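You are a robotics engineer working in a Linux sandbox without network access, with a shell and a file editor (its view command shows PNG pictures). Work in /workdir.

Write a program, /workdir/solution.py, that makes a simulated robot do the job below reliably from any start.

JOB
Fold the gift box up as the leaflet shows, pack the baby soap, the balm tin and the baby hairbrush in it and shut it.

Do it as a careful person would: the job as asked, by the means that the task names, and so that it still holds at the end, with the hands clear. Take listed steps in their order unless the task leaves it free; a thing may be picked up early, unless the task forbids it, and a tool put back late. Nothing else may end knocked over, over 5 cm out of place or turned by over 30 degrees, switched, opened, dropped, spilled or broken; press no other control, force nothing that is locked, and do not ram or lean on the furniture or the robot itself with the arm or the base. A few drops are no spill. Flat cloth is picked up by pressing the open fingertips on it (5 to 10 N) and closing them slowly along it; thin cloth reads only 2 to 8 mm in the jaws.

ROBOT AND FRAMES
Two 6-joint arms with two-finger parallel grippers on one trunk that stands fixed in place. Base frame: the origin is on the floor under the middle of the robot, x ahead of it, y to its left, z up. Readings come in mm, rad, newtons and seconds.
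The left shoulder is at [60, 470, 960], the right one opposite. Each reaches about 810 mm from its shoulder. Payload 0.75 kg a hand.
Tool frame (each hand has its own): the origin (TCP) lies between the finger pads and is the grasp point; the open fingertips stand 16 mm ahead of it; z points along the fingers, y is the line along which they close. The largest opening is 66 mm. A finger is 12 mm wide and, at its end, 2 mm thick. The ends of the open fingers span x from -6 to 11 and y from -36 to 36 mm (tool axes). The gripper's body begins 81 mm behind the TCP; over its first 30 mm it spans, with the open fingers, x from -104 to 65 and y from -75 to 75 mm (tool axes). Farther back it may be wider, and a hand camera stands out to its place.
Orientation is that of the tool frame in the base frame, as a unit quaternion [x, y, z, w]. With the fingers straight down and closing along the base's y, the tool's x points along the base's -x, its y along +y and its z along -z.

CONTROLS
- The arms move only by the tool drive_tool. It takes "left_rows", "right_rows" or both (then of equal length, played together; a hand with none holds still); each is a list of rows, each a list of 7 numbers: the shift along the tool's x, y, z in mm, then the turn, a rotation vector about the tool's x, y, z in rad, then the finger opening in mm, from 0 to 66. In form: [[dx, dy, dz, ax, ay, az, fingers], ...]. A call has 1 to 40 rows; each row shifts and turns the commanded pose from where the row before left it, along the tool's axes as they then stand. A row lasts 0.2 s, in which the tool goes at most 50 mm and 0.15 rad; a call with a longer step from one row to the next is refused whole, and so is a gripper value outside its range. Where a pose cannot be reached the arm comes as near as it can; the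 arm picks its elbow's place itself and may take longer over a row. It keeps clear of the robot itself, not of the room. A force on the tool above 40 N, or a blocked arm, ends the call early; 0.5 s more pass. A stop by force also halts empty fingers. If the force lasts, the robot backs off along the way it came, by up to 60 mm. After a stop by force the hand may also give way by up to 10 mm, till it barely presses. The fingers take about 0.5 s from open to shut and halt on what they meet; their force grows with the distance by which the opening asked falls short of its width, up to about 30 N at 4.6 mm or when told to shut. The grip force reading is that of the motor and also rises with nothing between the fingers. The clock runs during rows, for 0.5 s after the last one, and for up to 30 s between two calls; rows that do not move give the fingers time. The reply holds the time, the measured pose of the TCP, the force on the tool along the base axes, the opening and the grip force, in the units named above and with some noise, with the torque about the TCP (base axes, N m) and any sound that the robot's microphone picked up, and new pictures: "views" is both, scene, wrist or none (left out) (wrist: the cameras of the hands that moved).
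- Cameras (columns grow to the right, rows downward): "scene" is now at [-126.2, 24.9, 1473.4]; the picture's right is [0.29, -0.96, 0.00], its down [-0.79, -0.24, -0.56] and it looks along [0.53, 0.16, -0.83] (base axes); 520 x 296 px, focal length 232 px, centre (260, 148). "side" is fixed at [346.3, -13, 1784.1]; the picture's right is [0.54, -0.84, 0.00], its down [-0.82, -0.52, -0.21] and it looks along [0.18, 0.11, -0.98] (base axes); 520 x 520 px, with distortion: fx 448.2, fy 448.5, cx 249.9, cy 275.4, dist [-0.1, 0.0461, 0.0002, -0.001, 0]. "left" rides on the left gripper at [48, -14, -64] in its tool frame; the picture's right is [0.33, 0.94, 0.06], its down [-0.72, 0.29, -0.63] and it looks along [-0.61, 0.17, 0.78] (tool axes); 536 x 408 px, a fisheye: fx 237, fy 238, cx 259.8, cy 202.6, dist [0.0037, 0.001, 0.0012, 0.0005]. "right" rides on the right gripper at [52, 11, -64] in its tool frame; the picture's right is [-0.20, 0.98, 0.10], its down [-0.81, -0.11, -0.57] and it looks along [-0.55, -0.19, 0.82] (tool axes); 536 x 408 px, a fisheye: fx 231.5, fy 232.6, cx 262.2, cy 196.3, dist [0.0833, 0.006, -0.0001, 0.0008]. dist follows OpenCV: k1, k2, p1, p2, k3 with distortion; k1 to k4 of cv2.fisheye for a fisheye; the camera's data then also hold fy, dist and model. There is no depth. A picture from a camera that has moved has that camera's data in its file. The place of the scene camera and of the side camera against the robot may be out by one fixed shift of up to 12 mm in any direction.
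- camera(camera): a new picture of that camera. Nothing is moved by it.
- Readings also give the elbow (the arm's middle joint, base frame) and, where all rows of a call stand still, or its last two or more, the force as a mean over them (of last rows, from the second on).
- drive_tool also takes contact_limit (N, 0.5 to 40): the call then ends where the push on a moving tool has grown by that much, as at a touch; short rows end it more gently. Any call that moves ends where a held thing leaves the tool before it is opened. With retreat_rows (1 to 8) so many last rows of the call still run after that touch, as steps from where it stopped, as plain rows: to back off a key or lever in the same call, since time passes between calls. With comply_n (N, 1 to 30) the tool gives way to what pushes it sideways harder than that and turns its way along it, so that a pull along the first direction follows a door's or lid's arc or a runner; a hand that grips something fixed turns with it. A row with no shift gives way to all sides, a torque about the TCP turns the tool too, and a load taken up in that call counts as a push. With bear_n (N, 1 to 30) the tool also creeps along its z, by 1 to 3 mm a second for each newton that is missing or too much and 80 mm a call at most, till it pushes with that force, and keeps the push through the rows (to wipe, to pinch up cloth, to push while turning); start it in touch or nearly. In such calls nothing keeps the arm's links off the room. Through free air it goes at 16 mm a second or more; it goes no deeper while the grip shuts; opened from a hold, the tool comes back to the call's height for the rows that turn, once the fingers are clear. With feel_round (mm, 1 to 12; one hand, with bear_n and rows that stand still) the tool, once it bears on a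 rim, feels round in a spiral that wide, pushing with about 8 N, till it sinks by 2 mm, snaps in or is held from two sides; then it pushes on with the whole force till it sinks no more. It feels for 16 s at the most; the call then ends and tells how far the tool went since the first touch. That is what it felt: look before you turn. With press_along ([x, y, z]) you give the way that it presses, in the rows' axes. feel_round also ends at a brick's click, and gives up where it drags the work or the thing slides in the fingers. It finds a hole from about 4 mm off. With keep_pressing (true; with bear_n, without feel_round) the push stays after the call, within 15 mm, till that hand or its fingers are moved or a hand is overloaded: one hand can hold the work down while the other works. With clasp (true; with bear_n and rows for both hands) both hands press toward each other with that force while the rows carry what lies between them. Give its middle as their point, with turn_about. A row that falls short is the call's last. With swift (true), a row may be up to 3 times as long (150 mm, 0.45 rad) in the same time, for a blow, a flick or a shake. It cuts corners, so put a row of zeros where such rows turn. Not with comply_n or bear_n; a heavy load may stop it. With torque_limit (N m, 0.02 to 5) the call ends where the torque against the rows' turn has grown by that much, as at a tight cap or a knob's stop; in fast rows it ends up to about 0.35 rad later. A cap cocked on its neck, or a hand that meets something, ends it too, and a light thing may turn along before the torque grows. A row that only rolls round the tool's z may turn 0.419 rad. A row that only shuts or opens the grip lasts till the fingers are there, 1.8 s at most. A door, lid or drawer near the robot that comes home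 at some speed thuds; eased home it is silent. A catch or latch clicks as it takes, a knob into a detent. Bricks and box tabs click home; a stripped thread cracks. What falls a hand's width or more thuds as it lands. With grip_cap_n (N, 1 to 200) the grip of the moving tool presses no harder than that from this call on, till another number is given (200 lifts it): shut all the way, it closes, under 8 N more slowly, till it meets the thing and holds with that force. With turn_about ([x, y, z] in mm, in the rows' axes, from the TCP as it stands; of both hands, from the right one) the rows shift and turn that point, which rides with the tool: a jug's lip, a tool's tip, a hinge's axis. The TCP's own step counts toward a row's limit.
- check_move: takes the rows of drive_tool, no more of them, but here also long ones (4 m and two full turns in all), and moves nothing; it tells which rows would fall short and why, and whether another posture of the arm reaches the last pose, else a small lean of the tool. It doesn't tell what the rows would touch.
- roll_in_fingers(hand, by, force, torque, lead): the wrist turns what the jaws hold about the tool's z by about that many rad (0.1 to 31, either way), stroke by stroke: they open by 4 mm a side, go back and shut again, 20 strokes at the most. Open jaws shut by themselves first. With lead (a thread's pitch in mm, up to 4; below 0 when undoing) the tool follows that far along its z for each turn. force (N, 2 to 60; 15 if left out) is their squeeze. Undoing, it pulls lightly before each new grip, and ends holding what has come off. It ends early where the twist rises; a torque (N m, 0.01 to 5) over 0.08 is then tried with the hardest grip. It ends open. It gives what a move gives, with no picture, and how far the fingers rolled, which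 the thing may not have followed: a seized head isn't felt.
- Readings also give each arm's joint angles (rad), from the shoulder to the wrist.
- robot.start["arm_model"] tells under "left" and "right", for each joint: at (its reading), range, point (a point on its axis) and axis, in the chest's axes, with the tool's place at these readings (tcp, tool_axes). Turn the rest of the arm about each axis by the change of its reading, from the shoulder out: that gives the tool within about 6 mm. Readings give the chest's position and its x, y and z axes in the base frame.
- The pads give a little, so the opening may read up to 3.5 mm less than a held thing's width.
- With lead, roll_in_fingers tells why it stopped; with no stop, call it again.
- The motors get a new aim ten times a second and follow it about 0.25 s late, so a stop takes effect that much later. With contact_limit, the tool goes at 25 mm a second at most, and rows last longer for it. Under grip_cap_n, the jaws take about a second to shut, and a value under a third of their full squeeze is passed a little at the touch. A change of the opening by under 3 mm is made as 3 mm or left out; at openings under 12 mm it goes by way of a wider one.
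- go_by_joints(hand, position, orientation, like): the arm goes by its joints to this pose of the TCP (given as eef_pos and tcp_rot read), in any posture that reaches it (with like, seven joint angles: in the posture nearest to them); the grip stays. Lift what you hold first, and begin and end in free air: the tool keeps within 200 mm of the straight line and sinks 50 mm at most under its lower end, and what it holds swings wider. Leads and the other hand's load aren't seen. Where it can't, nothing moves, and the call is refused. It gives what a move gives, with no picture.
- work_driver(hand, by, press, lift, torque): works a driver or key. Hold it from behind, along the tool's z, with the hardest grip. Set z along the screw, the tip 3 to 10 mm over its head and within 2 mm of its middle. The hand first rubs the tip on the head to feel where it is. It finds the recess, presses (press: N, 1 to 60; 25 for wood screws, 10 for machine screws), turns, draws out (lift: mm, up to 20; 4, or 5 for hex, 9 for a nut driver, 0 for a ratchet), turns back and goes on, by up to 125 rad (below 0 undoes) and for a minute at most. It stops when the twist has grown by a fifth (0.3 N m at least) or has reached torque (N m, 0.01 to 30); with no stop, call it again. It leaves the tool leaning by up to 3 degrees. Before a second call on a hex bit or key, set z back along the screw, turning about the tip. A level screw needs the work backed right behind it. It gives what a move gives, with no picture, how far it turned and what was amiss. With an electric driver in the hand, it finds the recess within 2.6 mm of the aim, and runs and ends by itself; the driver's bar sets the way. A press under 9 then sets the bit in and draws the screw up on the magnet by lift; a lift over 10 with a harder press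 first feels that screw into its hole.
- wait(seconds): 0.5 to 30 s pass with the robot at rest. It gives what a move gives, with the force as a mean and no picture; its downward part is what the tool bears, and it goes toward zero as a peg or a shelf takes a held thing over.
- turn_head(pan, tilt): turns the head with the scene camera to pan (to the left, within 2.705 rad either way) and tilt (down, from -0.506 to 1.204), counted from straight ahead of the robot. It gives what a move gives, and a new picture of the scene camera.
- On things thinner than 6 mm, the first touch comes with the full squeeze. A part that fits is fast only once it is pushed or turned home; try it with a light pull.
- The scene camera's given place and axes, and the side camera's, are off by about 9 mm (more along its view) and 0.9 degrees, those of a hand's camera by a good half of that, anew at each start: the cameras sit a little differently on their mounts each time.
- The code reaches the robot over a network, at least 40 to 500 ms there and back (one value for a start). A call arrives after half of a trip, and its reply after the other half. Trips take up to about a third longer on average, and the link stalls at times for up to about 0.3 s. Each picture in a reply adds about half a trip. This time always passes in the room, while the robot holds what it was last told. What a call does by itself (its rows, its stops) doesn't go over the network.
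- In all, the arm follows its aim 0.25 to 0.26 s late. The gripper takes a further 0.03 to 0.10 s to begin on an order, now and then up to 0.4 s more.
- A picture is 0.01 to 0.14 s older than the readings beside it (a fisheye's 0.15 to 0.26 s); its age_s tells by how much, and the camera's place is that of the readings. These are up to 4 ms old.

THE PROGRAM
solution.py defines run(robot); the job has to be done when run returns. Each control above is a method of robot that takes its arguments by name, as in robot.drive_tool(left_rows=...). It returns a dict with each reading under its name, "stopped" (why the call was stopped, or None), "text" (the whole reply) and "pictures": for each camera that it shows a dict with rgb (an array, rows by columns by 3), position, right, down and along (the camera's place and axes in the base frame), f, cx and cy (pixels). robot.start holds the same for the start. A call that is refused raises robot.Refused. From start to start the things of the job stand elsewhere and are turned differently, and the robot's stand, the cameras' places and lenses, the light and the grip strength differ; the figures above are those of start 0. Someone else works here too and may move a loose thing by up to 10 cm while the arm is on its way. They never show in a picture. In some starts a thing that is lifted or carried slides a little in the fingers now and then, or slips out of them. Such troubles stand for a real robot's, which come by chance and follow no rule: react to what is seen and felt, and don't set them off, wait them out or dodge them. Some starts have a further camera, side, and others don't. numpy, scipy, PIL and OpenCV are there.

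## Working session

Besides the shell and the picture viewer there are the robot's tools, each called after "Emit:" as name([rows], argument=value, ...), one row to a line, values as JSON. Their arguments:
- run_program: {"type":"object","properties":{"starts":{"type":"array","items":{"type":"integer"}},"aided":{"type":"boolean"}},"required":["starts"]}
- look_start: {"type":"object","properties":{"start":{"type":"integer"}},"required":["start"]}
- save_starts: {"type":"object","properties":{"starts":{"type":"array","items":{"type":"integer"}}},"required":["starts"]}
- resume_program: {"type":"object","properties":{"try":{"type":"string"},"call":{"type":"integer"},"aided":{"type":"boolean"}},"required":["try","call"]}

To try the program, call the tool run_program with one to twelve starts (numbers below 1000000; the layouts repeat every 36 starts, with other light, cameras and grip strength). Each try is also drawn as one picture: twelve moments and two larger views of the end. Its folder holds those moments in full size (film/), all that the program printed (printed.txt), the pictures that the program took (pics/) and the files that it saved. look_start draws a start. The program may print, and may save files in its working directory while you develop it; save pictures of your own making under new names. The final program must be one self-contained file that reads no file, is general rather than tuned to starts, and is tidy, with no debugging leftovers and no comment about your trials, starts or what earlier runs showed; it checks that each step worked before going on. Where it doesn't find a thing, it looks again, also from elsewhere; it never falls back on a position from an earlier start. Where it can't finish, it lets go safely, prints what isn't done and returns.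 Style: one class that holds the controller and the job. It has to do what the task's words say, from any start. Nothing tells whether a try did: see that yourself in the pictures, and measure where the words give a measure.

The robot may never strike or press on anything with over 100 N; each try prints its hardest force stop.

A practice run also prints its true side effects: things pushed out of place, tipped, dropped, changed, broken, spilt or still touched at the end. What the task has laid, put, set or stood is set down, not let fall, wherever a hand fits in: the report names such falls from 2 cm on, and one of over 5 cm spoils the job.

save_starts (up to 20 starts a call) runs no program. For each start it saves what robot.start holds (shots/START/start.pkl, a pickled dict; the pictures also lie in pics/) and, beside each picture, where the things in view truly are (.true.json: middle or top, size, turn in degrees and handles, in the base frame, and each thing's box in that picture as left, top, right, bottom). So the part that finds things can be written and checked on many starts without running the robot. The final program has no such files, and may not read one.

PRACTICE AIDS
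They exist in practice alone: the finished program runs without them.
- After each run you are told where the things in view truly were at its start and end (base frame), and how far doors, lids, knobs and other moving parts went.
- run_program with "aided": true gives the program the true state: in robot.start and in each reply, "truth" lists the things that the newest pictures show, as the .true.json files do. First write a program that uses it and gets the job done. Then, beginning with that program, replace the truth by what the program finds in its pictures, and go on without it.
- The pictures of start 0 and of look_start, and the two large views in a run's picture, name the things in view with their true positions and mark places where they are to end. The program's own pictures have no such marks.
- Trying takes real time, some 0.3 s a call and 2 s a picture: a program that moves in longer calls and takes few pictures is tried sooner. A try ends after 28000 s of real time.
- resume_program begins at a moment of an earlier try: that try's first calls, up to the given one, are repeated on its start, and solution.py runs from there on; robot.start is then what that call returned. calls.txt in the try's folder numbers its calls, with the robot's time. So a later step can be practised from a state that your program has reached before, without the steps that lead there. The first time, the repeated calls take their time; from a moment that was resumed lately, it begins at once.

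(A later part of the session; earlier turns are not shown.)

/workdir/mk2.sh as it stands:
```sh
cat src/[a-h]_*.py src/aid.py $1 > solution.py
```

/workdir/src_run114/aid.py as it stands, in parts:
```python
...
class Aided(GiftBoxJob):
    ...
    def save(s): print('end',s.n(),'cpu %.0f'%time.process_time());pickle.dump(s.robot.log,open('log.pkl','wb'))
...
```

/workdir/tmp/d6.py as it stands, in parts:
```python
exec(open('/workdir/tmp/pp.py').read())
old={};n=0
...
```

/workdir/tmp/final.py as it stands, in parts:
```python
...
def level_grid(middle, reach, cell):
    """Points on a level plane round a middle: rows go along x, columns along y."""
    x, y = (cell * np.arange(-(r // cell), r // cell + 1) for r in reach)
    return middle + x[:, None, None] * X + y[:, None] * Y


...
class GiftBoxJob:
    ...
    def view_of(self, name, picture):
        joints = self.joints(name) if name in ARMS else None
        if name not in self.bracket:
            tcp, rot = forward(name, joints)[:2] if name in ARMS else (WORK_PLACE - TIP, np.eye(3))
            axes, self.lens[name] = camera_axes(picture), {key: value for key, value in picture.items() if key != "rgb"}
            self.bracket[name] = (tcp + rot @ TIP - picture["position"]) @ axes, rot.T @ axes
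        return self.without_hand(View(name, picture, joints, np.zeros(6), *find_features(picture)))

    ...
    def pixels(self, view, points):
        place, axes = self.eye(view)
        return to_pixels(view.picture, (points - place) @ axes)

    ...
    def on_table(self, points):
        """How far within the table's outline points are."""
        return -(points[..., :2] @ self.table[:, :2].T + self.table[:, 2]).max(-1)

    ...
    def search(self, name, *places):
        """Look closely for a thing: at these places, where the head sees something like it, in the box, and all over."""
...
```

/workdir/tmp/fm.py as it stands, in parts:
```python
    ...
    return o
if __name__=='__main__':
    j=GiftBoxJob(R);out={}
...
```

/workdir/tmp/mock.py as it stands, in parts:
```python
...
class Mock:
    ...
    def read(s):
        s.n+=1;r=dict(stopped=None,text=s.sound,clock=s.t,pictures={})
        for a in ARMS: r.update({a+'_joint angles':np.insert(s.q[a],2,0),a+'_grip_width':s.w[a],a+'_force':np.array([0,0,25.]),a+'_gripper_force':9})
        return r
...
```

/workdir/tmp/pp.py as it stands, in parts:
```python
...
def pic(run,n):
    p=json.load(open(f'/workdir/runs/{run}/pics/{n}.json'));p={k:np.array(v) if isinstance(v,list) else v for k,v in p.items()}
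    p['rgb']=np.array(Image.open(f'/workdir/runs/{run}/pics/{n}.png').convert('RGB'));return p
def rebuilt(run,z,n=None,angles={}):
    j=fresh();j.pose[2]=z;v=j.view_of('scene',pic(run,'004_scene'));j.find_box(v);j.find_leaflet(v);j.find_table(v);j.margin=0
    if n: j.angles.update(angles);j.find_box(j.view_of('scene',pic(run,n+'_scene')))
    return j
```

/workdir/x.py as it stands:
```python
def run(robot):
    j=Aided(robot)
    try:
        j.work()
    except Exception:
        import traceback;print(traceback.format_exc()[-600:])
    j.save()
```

```bash
cd /workdir; cat src/g_pack.py src/h_job.py
```

```text
    # ---- Carrying the loose things

    def adopt(self, name, found, least, believed):
        """Know a thing by the best of these sightings, if it is good enough. One at the believed place needs less."""
        scores = [score + 0.1 * (believed is not None and np.linalg.norm(thing.centre - believed.centre) < 20)
                  for score, thing in found]
        if max(scores, default=0) > least:
            self.things[name] = found[np.argmax(scores)][1]

    def find_things(self, view):
        """Follow the things on the table in a view of the head, and search for those whose place is not known."""
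        for name, thing in list(self.things.items()):
            if name not in self.packed:
                found = self.sightings(view, name, thing.centre, (220, 220), 4, headings(name, 15))
                self.adopt(name, [f for f in found if np.linalg.norm(f[1].centre - thing.centre) < 130], 0.46, thing)
        for name in SIZES:
            if name not in self.things:
                self.search(name)

    def spot(self, view, name, place, least):
        """Whether a hand's view shows a thing at or near a place. The thing is then known as seen there."""
        believed, found = self.things.pop(name, None), []
        for _, rough in self.sightings(view, name, place, (150, 150), 3, headings(name, 10))[:2]:
            found += self.sightings(view, name, rough.centre, (90, 90), 1.5, rough.heading + np.arange(-6, 7, 2))[:1]
        self.adopt(name, found, least, believed)
        return name in self.things

    def close_look(self, name, place, aside, least):
        centre = self.in_box(place)
        if not self.spot(self.hand_view(centre + aside + 190 * Z, centre + 50 * RING), name, place, least):
            raise Setback(f"no {name} is seen at {place[:2].round()}")

    def search(self, name, *places):
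        """Look closely for a thing: at these places, where the head sees something like it, in the box, and all over."""
        middle = np.array([480, 0, self.pose[2]])
        likely = self.sightings(self.head_view(), name, middle, (300, 620), 4, headings(name, 15))[:3]
        all_over = middle + list(product((-150, 80), (-120, 120, -360, 360), [0]))
        places = (*places, *[thing.centre for _, thing in likely], self.pose[:3], *all_over)
        for (aside, least), place in product(SEARCH_PASSES, places):
            if self.attempt(self.close_look, name, place, aside, least + 0.05 * (name == "soap")):
                return
        raise Setback(f"the {name} is not to be found")

    def grasps(self, name):
        """For each hand and each tilt of it, the best (cost, way) to take a thing."""
        thing, options = self.things[name], []
        centre, heading = self.in_box(thing.centre), thing.heading - np.degrees(self.pose[3])
        along, sways = turn(Z, heading) @ X, (0, 10, 18, 25, 31, 37) if name == "brush" else (0, 8, 14)
        turns = range(0, 360, 30 if name == "tin" else 180)
        skews = (0,) if name == "tin" else (0, -17, 17)
        for about, skew, lean, sway in product(turns, skews, range(-54, 55, 9), {*sways, *np.negative(sways)}):
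            rot, last_resort = pointing(heading + about + skew, lean, sway), skew != 0 or abs(lean) > 45
            height = overhang(rot) + GRIP_WIDTH[name] / 2 * abs(rot[2, 1]) + 2.5 * (name != "brush")
            tip = np.r_[centre[:2], GRIP_HEIGHT[name]] + rot[:, 2] * (height - GRIP_HEIGHT[name]) / rot[2, 2]
            if name == "brush":                               # by the handle, clear of the head's flare
                tip -= (5 + 10 * max(0, -rot[:, 2] @ along)) * along
            grasp = Way(tip, rot, min(66.0, GRIP_WIDTH[name] + 24))
            ways = [drawn_back(grasp), shifted(grasp, 40 * Z), grasp]
            options.append(((lean / 25) ** 2 + (sway / 10) ** 2 + 200 * last_resort, ways, (lean, sway)))
        del self.things[name]
        best = {arm: {tilt: (cost, ways[-1]) for cost, (_, ways, tilt), _ in self.rate(arm, options, self.standing())[::-1]}
                for arm in ARMS}
        self.things[name] = thing
        return best

    def plan_carry(self, name, places, arms=ARMS):
        """The best (cost, arm, grasp, release, thing as laid) that take a thing to one of these places (cost, thing)."""
        grasps, thing, plans = self.grasps(name), self.things.pop(name), []
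        places = sorted(places, key=lambda place: place[0])
        for arm in arms:
            near = [place for place in places if np.linalg.norm(place[1].centre - SHOULDER[arm]) < 720]
            options = []
            for (cost, grasp), (own, laid) in product(grasps[arm].values(), near[:60] + near[60::19]):
                rot = turn(Z, laid.heading - thing.heading)
                tip = rot @ (grasp.tip - self.in_box(thing.centre)) + self.in_box(laid.centre)
                release = Way(tip, rot @ grasp.rot, GRIP_WIDTH[name] + 12)
                options.append((cost + own, [shifted(release, 70 * Z), release], (grasp, release, laid)))
            plans += [(cost, arm, *option[2]) for cost, option, _ in self.rate(arm, options, self.standing())[:1]]
        self.things[name] = thing
        if not plans:
            raise Setback(f"the {name} is out of reach")
        return min(plans, key=lambda plan: plan[0])

    def hover(self, name, places):
        """Bring an open hand over a thing and follow it until it is seen to lie as planned."""
        for _ in range(4):
            _, arm, grasp, _, _ = self.plan_carry(name, places)
            self.park(OTHER[arm])
            self.reach(arm, drawn_back(grasp))
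            before = self.things[name].centre
            if not self.spot(self.snap(arm), name, before, 0.52):
                self.search(name, before)
            if np.linalg.norm(self.things[name].centre - before) < 15:
                self.park(OTHER[arm])
                return self.plan_carry(name, places, [arm])
        raise Setback(f"the {name} does not lie still")

    def shut_on(self, arm, way, force):
        """Shut the jaws gently until they stand, easing them off what they bear on."""
        for _ in range(10):
            before = self.opening(arm)
            self.move({arm: [way._replace(grip=0.0)] * 4}, grip_cap_n=force)
            if self.reading[arm + "_force"][2] > 12:
                way = shifted(way, Z)
            elif before - self.opening(arm) < 2:
                break
        return self.opening(arm)

    def set_down(self, arm, way, lift, width):
        held = way._replace(grip=0.0)
        self.reach(arm, shifted(held, lift))
        self.settle(arm, within=2.5)
        for ways in ([shifted(held, 12 * Z)], [held._replace(push=-1.5 * Z)]):
            if self.opening(arm) < width / 2:
                raise Setback("the thing has slipped out of the fingers")
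            self.move({arm: ways}, pace=12)
        self.carrying = None
        opening = [shifted(way, up * Z)._replace(grip=min(66.0, width + 14 + 0.9 * up)) for up in (0, 0, *range(0, 31, 5))]
        self.move({arm: opening}, grip_cap_n=FIRM)
        self.withdraw(arm, by=50)

    def carry(self, name, places):
        _, arm, grasp, release, laid = self.hover(name, places)
        lift, raised = (72 if self.standing() else 40) * Z, abs(grasp.rot[2, 1]) * (grasp.grip - GRIP_WIDTH[name]) / 2 * Z
        nearer = ZERO
        if abs(grasp.rot[2, 1]) > 0.35:                       # a slanted grip may not last: draw the thing in first
            room = self.room_from([self.pose], outline_of(self.things[name]))
            nearer = -np.clip(room - 10, 0, 40) * unit(grasp.rot[:, 2] * [1, 1, 0])
        self.reach(arm, shifted(grasp, 55 * Z))
        self.move({arm: [shifted(grasp, raised + 28 * Z)]})
        self.settle(arm, within=2)
        self.move({arm: [shifted(grasp, raised)]}, pace=10)
        width = self.shut_on(arm, grasp._replace(push=-1.5 * Z), GENTLE)
        del self.things[name]
        self.packed.discard(name)
        if not -13 < width - GRIP_WIDTH[name] < 8:
            raise Setback(f"the {name} is not in the hand")
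        self.carrying = arm
        try:
            self.move({arm: [shifted(grasp, nearer + by)._replace(grip=0.0) for by in (ZERO, 15 * Z, lift)]}, pace=15)
            self.set_down(arm, release, lift, width)
        except Setback:
            if self.carrying and self.shut_on(arm, self.here(arm), GENTLE) > width / 2:
                self.withdraw(arm, by=40)
                self.set_down(arm, grasp, lift, width)
            raise
        finally:
            self.carrying = None
        self.things[name] = laid
        if name not in self.contents():
            self.move({arm: [drawn_back(release)]})
            if not self.spot(self.snap(arm), name, laid.centre, 0.52):
                raise Setback(f"the {name} is not seen where it was laid")

    def places(self, name, centres, turns):
        """A thing as it would lie at these centres and headings, its outlines, and its room from the other things."""
        size = np.array(SIZES[name])
        laid = [Thing(centre + size[2] / 2 * Z, heading, size) for centre, heading in product(centres, turns)]
        outlines = np.array([outline_of(thing)[::2] for thing in laid])
        gaps = [distance_to(thing, outlines) for other, thing in self.things.items() if other != name]
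        return laid, outlines, np.min([cKDTree(self.leaflet).query(outlines)[0], *gaps], axis=(0, 2))

    def room_from(self, poses, points):
        """How far points are from the box in any of these poses, with its tray down."""
        angles = self.angles | {"floor": 0}
        return np.min([card_distance(points, panel_frames(pose, angles)) for pose in poses], axis=(0, -1))

    def places_aside(self, name, poses):
        """Free places on the table; the better the clearer of these poses of the box and the nearer the right hand."""
        centres = level_grid(np.array([470, -250, self.pose[2] - 1]), (220, 280), 20).reshape(-1, 3)
        laid, outlines, room = self.places(name, centres[self.on_table(centres) > 35], range(0, 360, 45))
        edge, in_way = self.on_table(outlines).min(1), self.room_from(poses, outlines)
        costs = crowding(edge) + crowding(room - 5) + crowding(self.room_from([self.pose], outlines) - 5)
        costs += np.interp(in_way, (20, 28, 70), (40, 6, 0))
        costs += np.linalg.norm(outlines.mean(1)[:, :2] - [400, -360], axis=1) / 40
        return [place for place in zip(costs, laid) if np.isfinite(place[0])]

    def clear_way(self, poses, room=14):
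        """Put aside what would lie close to the box in these poses."""
        for _ in range(8):
            in_way = [name for name, thing in self.things.items()
                      if name not in self.contents() and self.room_from(poses, outline_of(thing)) < room]
            if not in_way:
                return
            name = min(in_way, key=lambda name: self.things[name].centre[1])
            self.attempt(self.carry, name, self.places_aside(name, poses))
            self.find_things(self.head_view())
        raise Setback("there is no room for the box")

    def inset(self, outlines):
        """How far outlines lie within the part of the floor that the wings and the flap leave free, along x and y."""
        return (FREE_FLOOR[1] - abs(self.in_box(outlines)[..., :2] - FREE_FLOOR[0])).min(-2)

    def places_inside(self, name):
        """Free places in the box; the better the farther in a corner, while there is more to pack."""
        grid = level_grid(np.r_[FREE_FLOOR[0], CARD / 2], (56, 56), 4).reshape(-1, 3)
        turns = np.degrees(self.pose[3]) + np.arange(0, 360, 30 if name == "tin" else 90)
        laid, outlines, room = self.places(name, self.pose[:3] + grid @ spin(Z, self.pose[3]).T, turns)
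        inset, more = self.inset(outlines), len(SIZES) - len(self.packed | {name})
        costs = np.where(inset.min(1) < 0, np.inf, crowding(2 * room - 5) + more * inset.sum(1) / 4)
        return [place for place in zip(costs, laid) if np.isfinite(place[0])]

    def plan_pack(self, _):
        corner = [(cost, [Way(np.full(3, 45.0), rot)], None) for rot, cost in zip(ANY_TURNS, ANY_COSTS)]
        return self.choose(corner, self.standing(), ["right"])

    def pack(self, _, name):
        """Take a thing into the box, or nearer to the right hand where no hand reaches both."""
        if name not in self.things:
            self.search(name)
        aside = [(cost + 60, laid) for cost, laid in self.places_aside(name, [self.pose])]
        self.carry(name, self.places_inside(name) + aside)

    def lying_inside(self, slack):
        return {name for name, thing in self.things.items() if self.inset(outline_of(thing)).min() > -slack}

    def contents(self):
        return self.packed | self.lying_inside(40) if self.rolled() else self.packed

    def check_contents(self):
        """See whether the things that should be in the open box lie well there."""
        inside = [name for name in SIZES if name in self.contents()]
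        if inside and self.lid_slope() < 70:
            view = self.hand_view(200 * Z, 70 * RING)
            self.things = {name: thing for name, thing in self.things.items() if name not in inside}
            for name in 2 * inside:                           # each stands out better once the others are known
                if name not in self.things:
                    self.spot(view, name, self.pose[:3], 0.56)
            for name in inside:
                if name not in self.things:
                    self.search(name, self.pose[:3])
            self.packed = {name for name in SIZES if name in self.lying_inside(11 + 2 * self.tries[f"pack the {name}"])}

    # ---- The job

    def survey(self):
        """Find the box, the table and the leaflet, and calibrate from a safe height."""
        for arm in ARMS:
            self.view_of(arm, self.robot.start["pictures"][arm])
        self.drive({arm: [(q, 66.0, ZERO, np.zeros(6)) for q in self.route(arm, [PARKED])] for arm in ARMS})
        for pan in (0.12, 0.45, -0.25):
            self.robot.turn_head(pan=pan, tilt=0.88)
            self.bracket.pop("scene", None)
            if self.find_box(view := self.snap("scene")) > 0.25:
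                break
        else:
            raise Setback("the box is not to be seen")
        self.find_leaflet(view)
        self.calibrate(4, [280])
        self.find_leaflet(view)
        self.find_table(view)
        self.margin = 0.0

    def arrange(self):
        """Bring the box to where both hands reach it, with room round it."""
        self.find_things(self.head_view())
        poses, costs = self.berths()
        goal = poses[costs.argmin()]
        around = [goal + [x, y, 0, 0] for x, y in product((-25, 25), (-20, 20))]
        self.clear_way([*np.linspace(self.pose, goal, 6), *around])
        self.slide_box(goal)

    def let_go(self):
        """Free the hands from whatever they touch, and lift them."""
        for arm in ARMS:
            here = self.here(arm)
            self.move({arm: [here._replace(grip=min(66.0, self.opening(arm) + 16))] * 3}, grip_cap_n=FIRM)
        for arm in sorted(ARMS, key=lambda arm: -self.tip_in_box(arm)[2]):
            if self.tip_in_box(arm)[2] < 130:
                self.withdraw(arm)

    def goes_through(self, action, *details):
        try:
            action(*details)
        except (Setback, ValueError, self.robot.Refused) as setback:
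            print("Setback:", str(setback).split("(the")[0])
            return False
        return True

    def attempt(self, action, *details):
        """Whether an action goes through; after a setback the hands are freed."""
        if self.goes_through(action, *details):
            return True
        for _ in range(3):
            if self.goes_through(self.let_go):
                break
        return False

    def bite_step(self, name, *moved):
        return Step(title := f"fold the {name}", self.plan_bite, self.bite, (name, self.tries[title]), (name, *moved))

    def rolled(self):
        return self.angles["front wall"] > 82

    def tipped(self):
        return self.angles["floor"] > 10

    def lid_slope(self):
        return self.angles["back wall"] + self.angles["lid"]

    def ear_step(self, ears, enough):
        """The step for the first of these ears that is not folded far enough, if any."""
        for ear in ears:
            tries, side = self.tries[title := f"fold the {ear}"], PANELS[ear].parent
            if self.angles[ear] < (enough if tries < 4 else 72):
                return Step(title, self.plan_ear, self.fold_ear, (ear, 169 + 2 * min(tries, 2)), (side, *EARS[side]))
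        return None

    def lowering_step(self, title):
        return Step(title, self.plan_tow, self.tow, (np.zeros(4), self.angles["floor"]), ("floor", "wall top"))

    def wall_step(self):
        """The next step for the side walls, their ears and the front wall."""
        angle, chain, back_ears = self.angles, ("front wall", *EARS), [back for _, back in EARS.values()]
        presses = self.tries[title := "press the tabs home"]
        if self.rolled():
            if presses < (1 if self.clicks >= 2 else 3):
                return Step(title, self.plan_home, self.press_home, ((0, 47, -47)[presses], -86, 31), chain)
            return None if self.tries["fold the back wall"] else self.ear_step(back_ears, 83)
        self.clicks = self.tries[title] = 0
        if self.tipped():
            return self.lowering_step("lower the tray")
        for side, ears in EARS.items():
            if angle[side] < 50:
                return self.bite_step(side)
            tries = self.tries[title := f"set the {side} upright"]
            if angle[side] < (95, 88, 86, 82, 80, 0)[tries] and max(angle[ear] for ear in ears) < 25:
                return Step(title, self.plan_side, self.fold_side, (side, 157 + 2 * min(tries, 2)), (side, *ears))
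        if step := self.ear_step(sum(EARS.values(), ()), 86 if angle["front wall"] < 30 else 72):
            return step
        if self.front_edge()[1] < 8:
            return self.bite_step("inner wall")
        if angle["front wall"] < 30:
            return Step("raise the front wall", self.plan_rise, self.raise_front, (), chain)
        for side in EARS:
            if angle[side] < 87 and self.tries[f"true the {side}"] < 3:
                return Step(f"true the {side}", self.plan_true, self.true_side, (side,), (side,))
        return Step(title := "roll the inner wall in", self.plan_roll, self.roll_front, (self.tries[title],), chain)

    def lid_step(self):
        """The next step for the lid and what goes under it."""
        angle = self.angles
        if self.lid_slope() > 150:
            shut = self.lid_slope() > (170 if self.tries[title := "press the lid down"] else 175)
            return None if shut else Step(title, self.plan_home, self.press_home, (0, -72, 12), ("back wall",))
        for name, enough in (("right wing", 92), ("left wing", 92), ("flap", 42)):
            set_well = angle[name] >= enough and self.bent[name] >= 120 - 4 * self.tries[f"fold the {name}"]
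            if not set_well and not self.tries["set the tray down"]:
                if self.tipped():
                    return self.bite_step(name, "floor")
                if self.lid_slope() > 28 and self.tries["tip the tray up"] < 2 * self.tries["fold the back wall"]:
                    return Step("tip the tray up", self.plan_tow, self.tow, (np.zeros(4), -42), ("floor",))
                return Step("fold the back wall", self.plan_tip, self.tip_tray, (), ("floor", "wall top"))
        if self.tipped():
            return self.lowering_step("set the tray down")
        for name in PACKING_ORDER:
            if name not in self.packed:
                return Step(f"pack the {name}", self.plan_pack, self.pack, (name,), ())
        for name in ("left wing", "right wing"):
            if angle[name] < 91 and self.tries[title := f"bend the {name} in"] <= self.tries["shut the lid"]:
                return Step(title, self.plan_wing, self.bend_wing, (name,), (name,))
        return Step("shut the lid", self.plan_shut, self.shut_lid, (), ("back wall", "flap"))

    def do(self, step):
        self.bring_within_reach(step)
        self.clear_way([self.pose], 20)
        step.act(step.plan(*step.details), *step.details)

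    def fold_and_pack(self):
        """Do what the box still needs, measuring it after every step."""
        while step := self.wall_step() or self.lid_step():
            if self.tries[step.title] >= {self.bite: 14, self.pack: 9}.get(step.act, 6):
                raise Setback(f"could not {step.title}")
            self.tries[step.title] += 1
            if self.attempt(self.do, step):
                self.snags = {arm: [] for arm in ARMS}
            self.insist(self.look, *step.moved)

    def insist(self, action, *details):
        if not any(self.attempt(action, *details) for _ in range(3)):
            raise Setback(f"could not {action.__name__}")

    def not_done(self):
        parts = {"folding the walls": self.rolled(), "folding the wings and the flap": self.tries["set the tray down"]}
        parts |= {f"packing the {name}": name in self.packed for name in PACKING_ORDER}
        return [part for part, done in parts.items() if not done] + ["shutting the lid"]

    def work(self):
        """Do the job, or as much of it as can be done, and leave the hands clear."""
        try:
            self.insist(self.survey)
            self.insist(self.arrange)
            self.insist(self.calibrate, 8, [150, 220])
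            self.fold_and_pack()
            print("The box is folded, packed and shut.")
        except Exception as trouble:
            print(f"Giving up: {trouble}. Not done: {', '.join(self.not_done())}.")
            self.attempt(self.let_go)
        for arm in ARMS:
            self.attempt(self.park, arm)
```

```bash
cd /workdir; sed -n 60,125p runs/115_start296/calls.txt | cut -c1-200; grep -n "thud\|soap" runs/115_start296/out.txt | head -30; cat tmp/h.py; cat tmp/pp.py
```

```text
60 134.3 s drive_tool
61 136.0 s drive_tool
62 137.9 s drive_tool
63 139.8 s drive_tool
64 141.7 s drive_tool
65 144.4 s drive_tool
66 146.0 s drive_tool
67 147.3 s drive_tool
68 150.3 s drive_tool
69 152.2 s drive_tool
70 153.4 s drive_tool
71 154.6 s wait
72 154.8 s camera
73 159.7 s drive_tool
74 160.9 s wait
75 161.0 s camera
76 167.7 s drive_tool
77 168.9 s wait
78 169.0 s camera
79 171.9 s drive_tool
80 173.4 s drive_tool
81 174.6 s drive_tool
82 176.3 s drive_tool
83 178.3 s drive_tool
84 180.2 s drive_tool
85 182.0 s drive_tool
86 183.9 s drive_tool
87 185.6 s drive_tool
88 187.2 s drive_tool
89 189.5 s drive_tool
90 194.1 s drive_tool
91 195.3 s wait
92 195.5 s camera
93 197.1 s wait
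94 197.2 s camera
95 204.0 s drive_tool
96 205.3 s wait
97 205.4 s camera
98 213.6 s drive_tool
99 218.3 s drive_tool
100 219.5 s wait
101 219.7 s camera
102 228.3 s drive_tool
103 229.6 s drive_tool
104 230.9 s drive_tool
105 232.3 s drive_tool
106 233.6 s drive_tool
107 235.3 s drive_tool
108 237.3 s drive_tool
109 239.2 s drive_tool
110 241.1 s drive_tool
111 249.8 s drive_tool
112 251.7 s drive_tool
113 252.9 s drive_tool
114 254.7 s drive_tool
115 255.9 s drive_tool
116 258.8 s drive_tool
117 260.7 s drive_tool
118 262.2 s drive_tool
119 263.3 s wait
120 263.5 s camera
121 266.4 s drive_tool
122 268.1 s drive_tool
123 270.2 s drive_tool
124 274.3 s drive_tool
125 275.4 s wait
2:41 see soap 354,23,304 0.84 err 2,0,-1
8:78 see soap 354,22,304 0.77 err 1,-1,-1
9:Setback: the soap is not in the hand
10:97 see soap 333,91,304 0.86 err 1,-1,1
12:   ! 116 heard: thud
226:834 see soap 332,91,304 0.82 err 0,-0,1
227:   ! 846 heard: thud
228:850 see soap None 0.33 
229:Setback: the soap is not seen where it was laid
230:861 see soap None 0.35 
231:Setback: no soap is seen at [ 480. -352.]
232:867 see soap None 0.38 
233:Setback: no soap is seen at [ 488. -416.]
234:873 see soap None 0.32 
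235:Setback: no soap is seen at [ 284. -324.]
236:880 see soap None 0.00 
237:Setback: no soap is seen at [406. 376.]
238:886 see soap None 0.32 
239:Setback: no soap is seen at [ 330. -120.]
240:892 see soap None 0.00 
241:Setback: no soap is seen at [330. 120.]
242:899 see soap None 0.35 
243:Setback: no soap is seen at [ 330. -360.]
244:906 see soap None 0.00 
245:Setback: no soap is seen at [330. 360.]
246:913 see soap None 0.31 
247:Setback: no soap is seen at [ 560. -120.]
248:920 see soap None 0.00 
249:Setback: no soap is seen at [560. 120.]
250:927 see soap None 0.37 
import pickle,glob,sys
exec(open('/workdir/solution.py').read().replace("_out=open('out.txt','w')","_out=sys.stdout"))
from PIL import Image
def load(run):
    L=pickle.load(open(glob.glob(f'/workdir/runs/{run}*')[0]+'/log.pkl','rb'))
    class R: start=L[0]['r'];Refused=Exception
    return L,Aided(R)
def at(L,j,call):
    e=[e for e in L if e.get('call')==call and 'state' in e][-1];j.restore(e);return e
def views_of(L,j,call):
    e=[e for e in L[:call+1] if 'views' in e][-1]
    return e,[j.without_hand(View(n,p,q,np.zeros(6),*find_features(p))) for n,p,q in e['views']]
def overlay(j,V,name='/workdir/tmp/v.png',k=1.5):
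    ims=[]
    for v in V:
        im=cv2.resize(v.picture['rgb'],None,fx=k,fy=k,interpolation=cv2.INTER_CUBIC)
        P=edge_points(edge_ends(j.pose,j.angles)).reshape(-1,3)
        for p in j.pixels(v,P): cv2.circle(im,tuple(np.int32(np.clip((p+.5)*k,-5,3000)).tolist()),0,(255,0,0))
        ims.append(im)
    H=max(i.shape[0] for i in ims)
    Image.fromarray(np.hstack([np.pad(i,((0,H-i.shape[0]),(0,0),(0,0))) for i in ims])).save(name)
def steps_of(run):
    d=glob.glob(f'/workdir/runs/{run}*')[0];t=open(d+'/out.txt').read()
    return [(int(m[1]),m[2],int(m[3]),m[4]) for m in re.finditer(r'(?m)^(\d+) ([a-z ]+) (\d+) (left|right): ',t)]
def truth_at(L,call,back=10):
    T={}
    for e in L[call-back:call+1]: T.update({tname(t['name']):t['now'] for t in e['r'].get('truth') or [] if 'now' in t})
    return T
exec(open('/workdir/tmp/h.py').read())
import json
STATES=pickle.load(open('/workdir/tmp/states.pkl','rb'))
def fresh(st=None):
    class R: start=(st or STATES[0][4])['reading'];Refused=Exception
    j=Aided(R)
    if st: j.restore(dict(state=st))
    return j
def pic(run,n):
    p=json.load(open(f'/workdir/runs/{run}/pics/{n}.json'));p={k:np.array(v) if isinstance(v,list) else v for k,v in p.items()}
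    p['rgb']=np.array(Image.open(f'/workdir/runs/{run}/pics/{n}.png').convert('RGB'));return p
def rebuilt(run,z,n=None,angles={}):
    j=fresh();j.pose[2]=z;v=j.view_of('scene',pic(run,'004_scene'));j.find_box(v);j.find_leaflet(v);j.find_table(v);j.margin=0
    if n: j.angles.update(angles);j.find_box(j.view_of('scene',pic(run,n+'_scene')))
    return j
```

View /workdir/runs/115_start296/film.png

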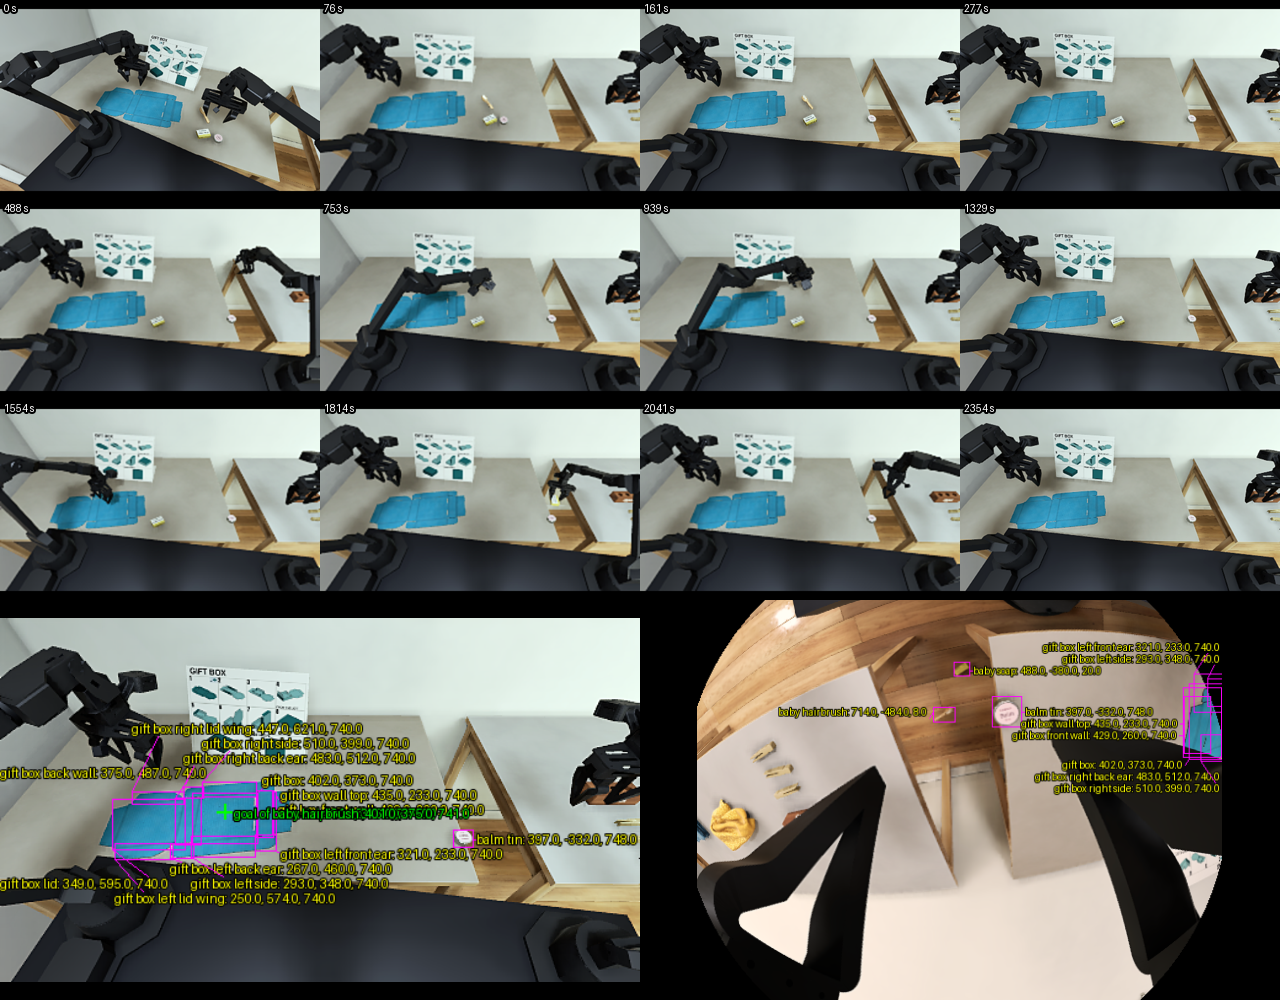

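```bash
cd /workdir; export OMP_NUM_THREADS=1; sh mk2.sh x.py; cat > tmp/tb1.py <<'E'
exec(open('/workdir/tmp/pp.py').read())
import os,re
def zof(run):
    t=open(f'/workdir/runs/{run}/out.txt').read() if os.path.exists(f'/workdir/runs/{run}/out.txt') else ''
    m=re.search(r'cal -?\d+,-?\d+,(\d+)',t)
    return float(m[1]) if m else 740
def draw(j,v):
    im=v.picture['rgb'].copy()
    grid=level_grid(np.array([450,0,j.pose[2]]),(400,900),3)
    d=j.on_table(grid)
    for p in j.pixels(v,grid[abs(d)<1.5]):
        if 0<=p[0]<519 and 0<=p[1]<295: im[int(p[1]+.5),int(p[0]+.5)]=(255,0,0)
    return im
if __name__=='__main__':
    ims=[]
    for run in sys.argv[1:]:
        j=rebuilt(run,zof(run));v=j.view_of('scene',pic(run,'004_scene'))
        im=draw(j,v)
        light = np.log(np.float32(v.picture["rgb"]) + 20)
        edges = np.linalg.norm(cv2.GaussianBlur(light, (0, 0), 1) - cv2.GaussianBlur(light, (0, 0), 2), axis=2)
        e=cv2.GaussianBlur(edges,(0,0),1.2)
        ims.append(np.hstack([im,np.repeat(np.uint8(np.where(e<0.026,e*3000,255))[...,None],3,2)]))
    Image.fromarray(cv2.resize(np.vstack(ims),None,fx=1.5,fy=1.5)).save('tmp/v.png')
E
python tmp/tb1.py 115_start296 114_start296 115_start290
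```

```text
(no output)
```

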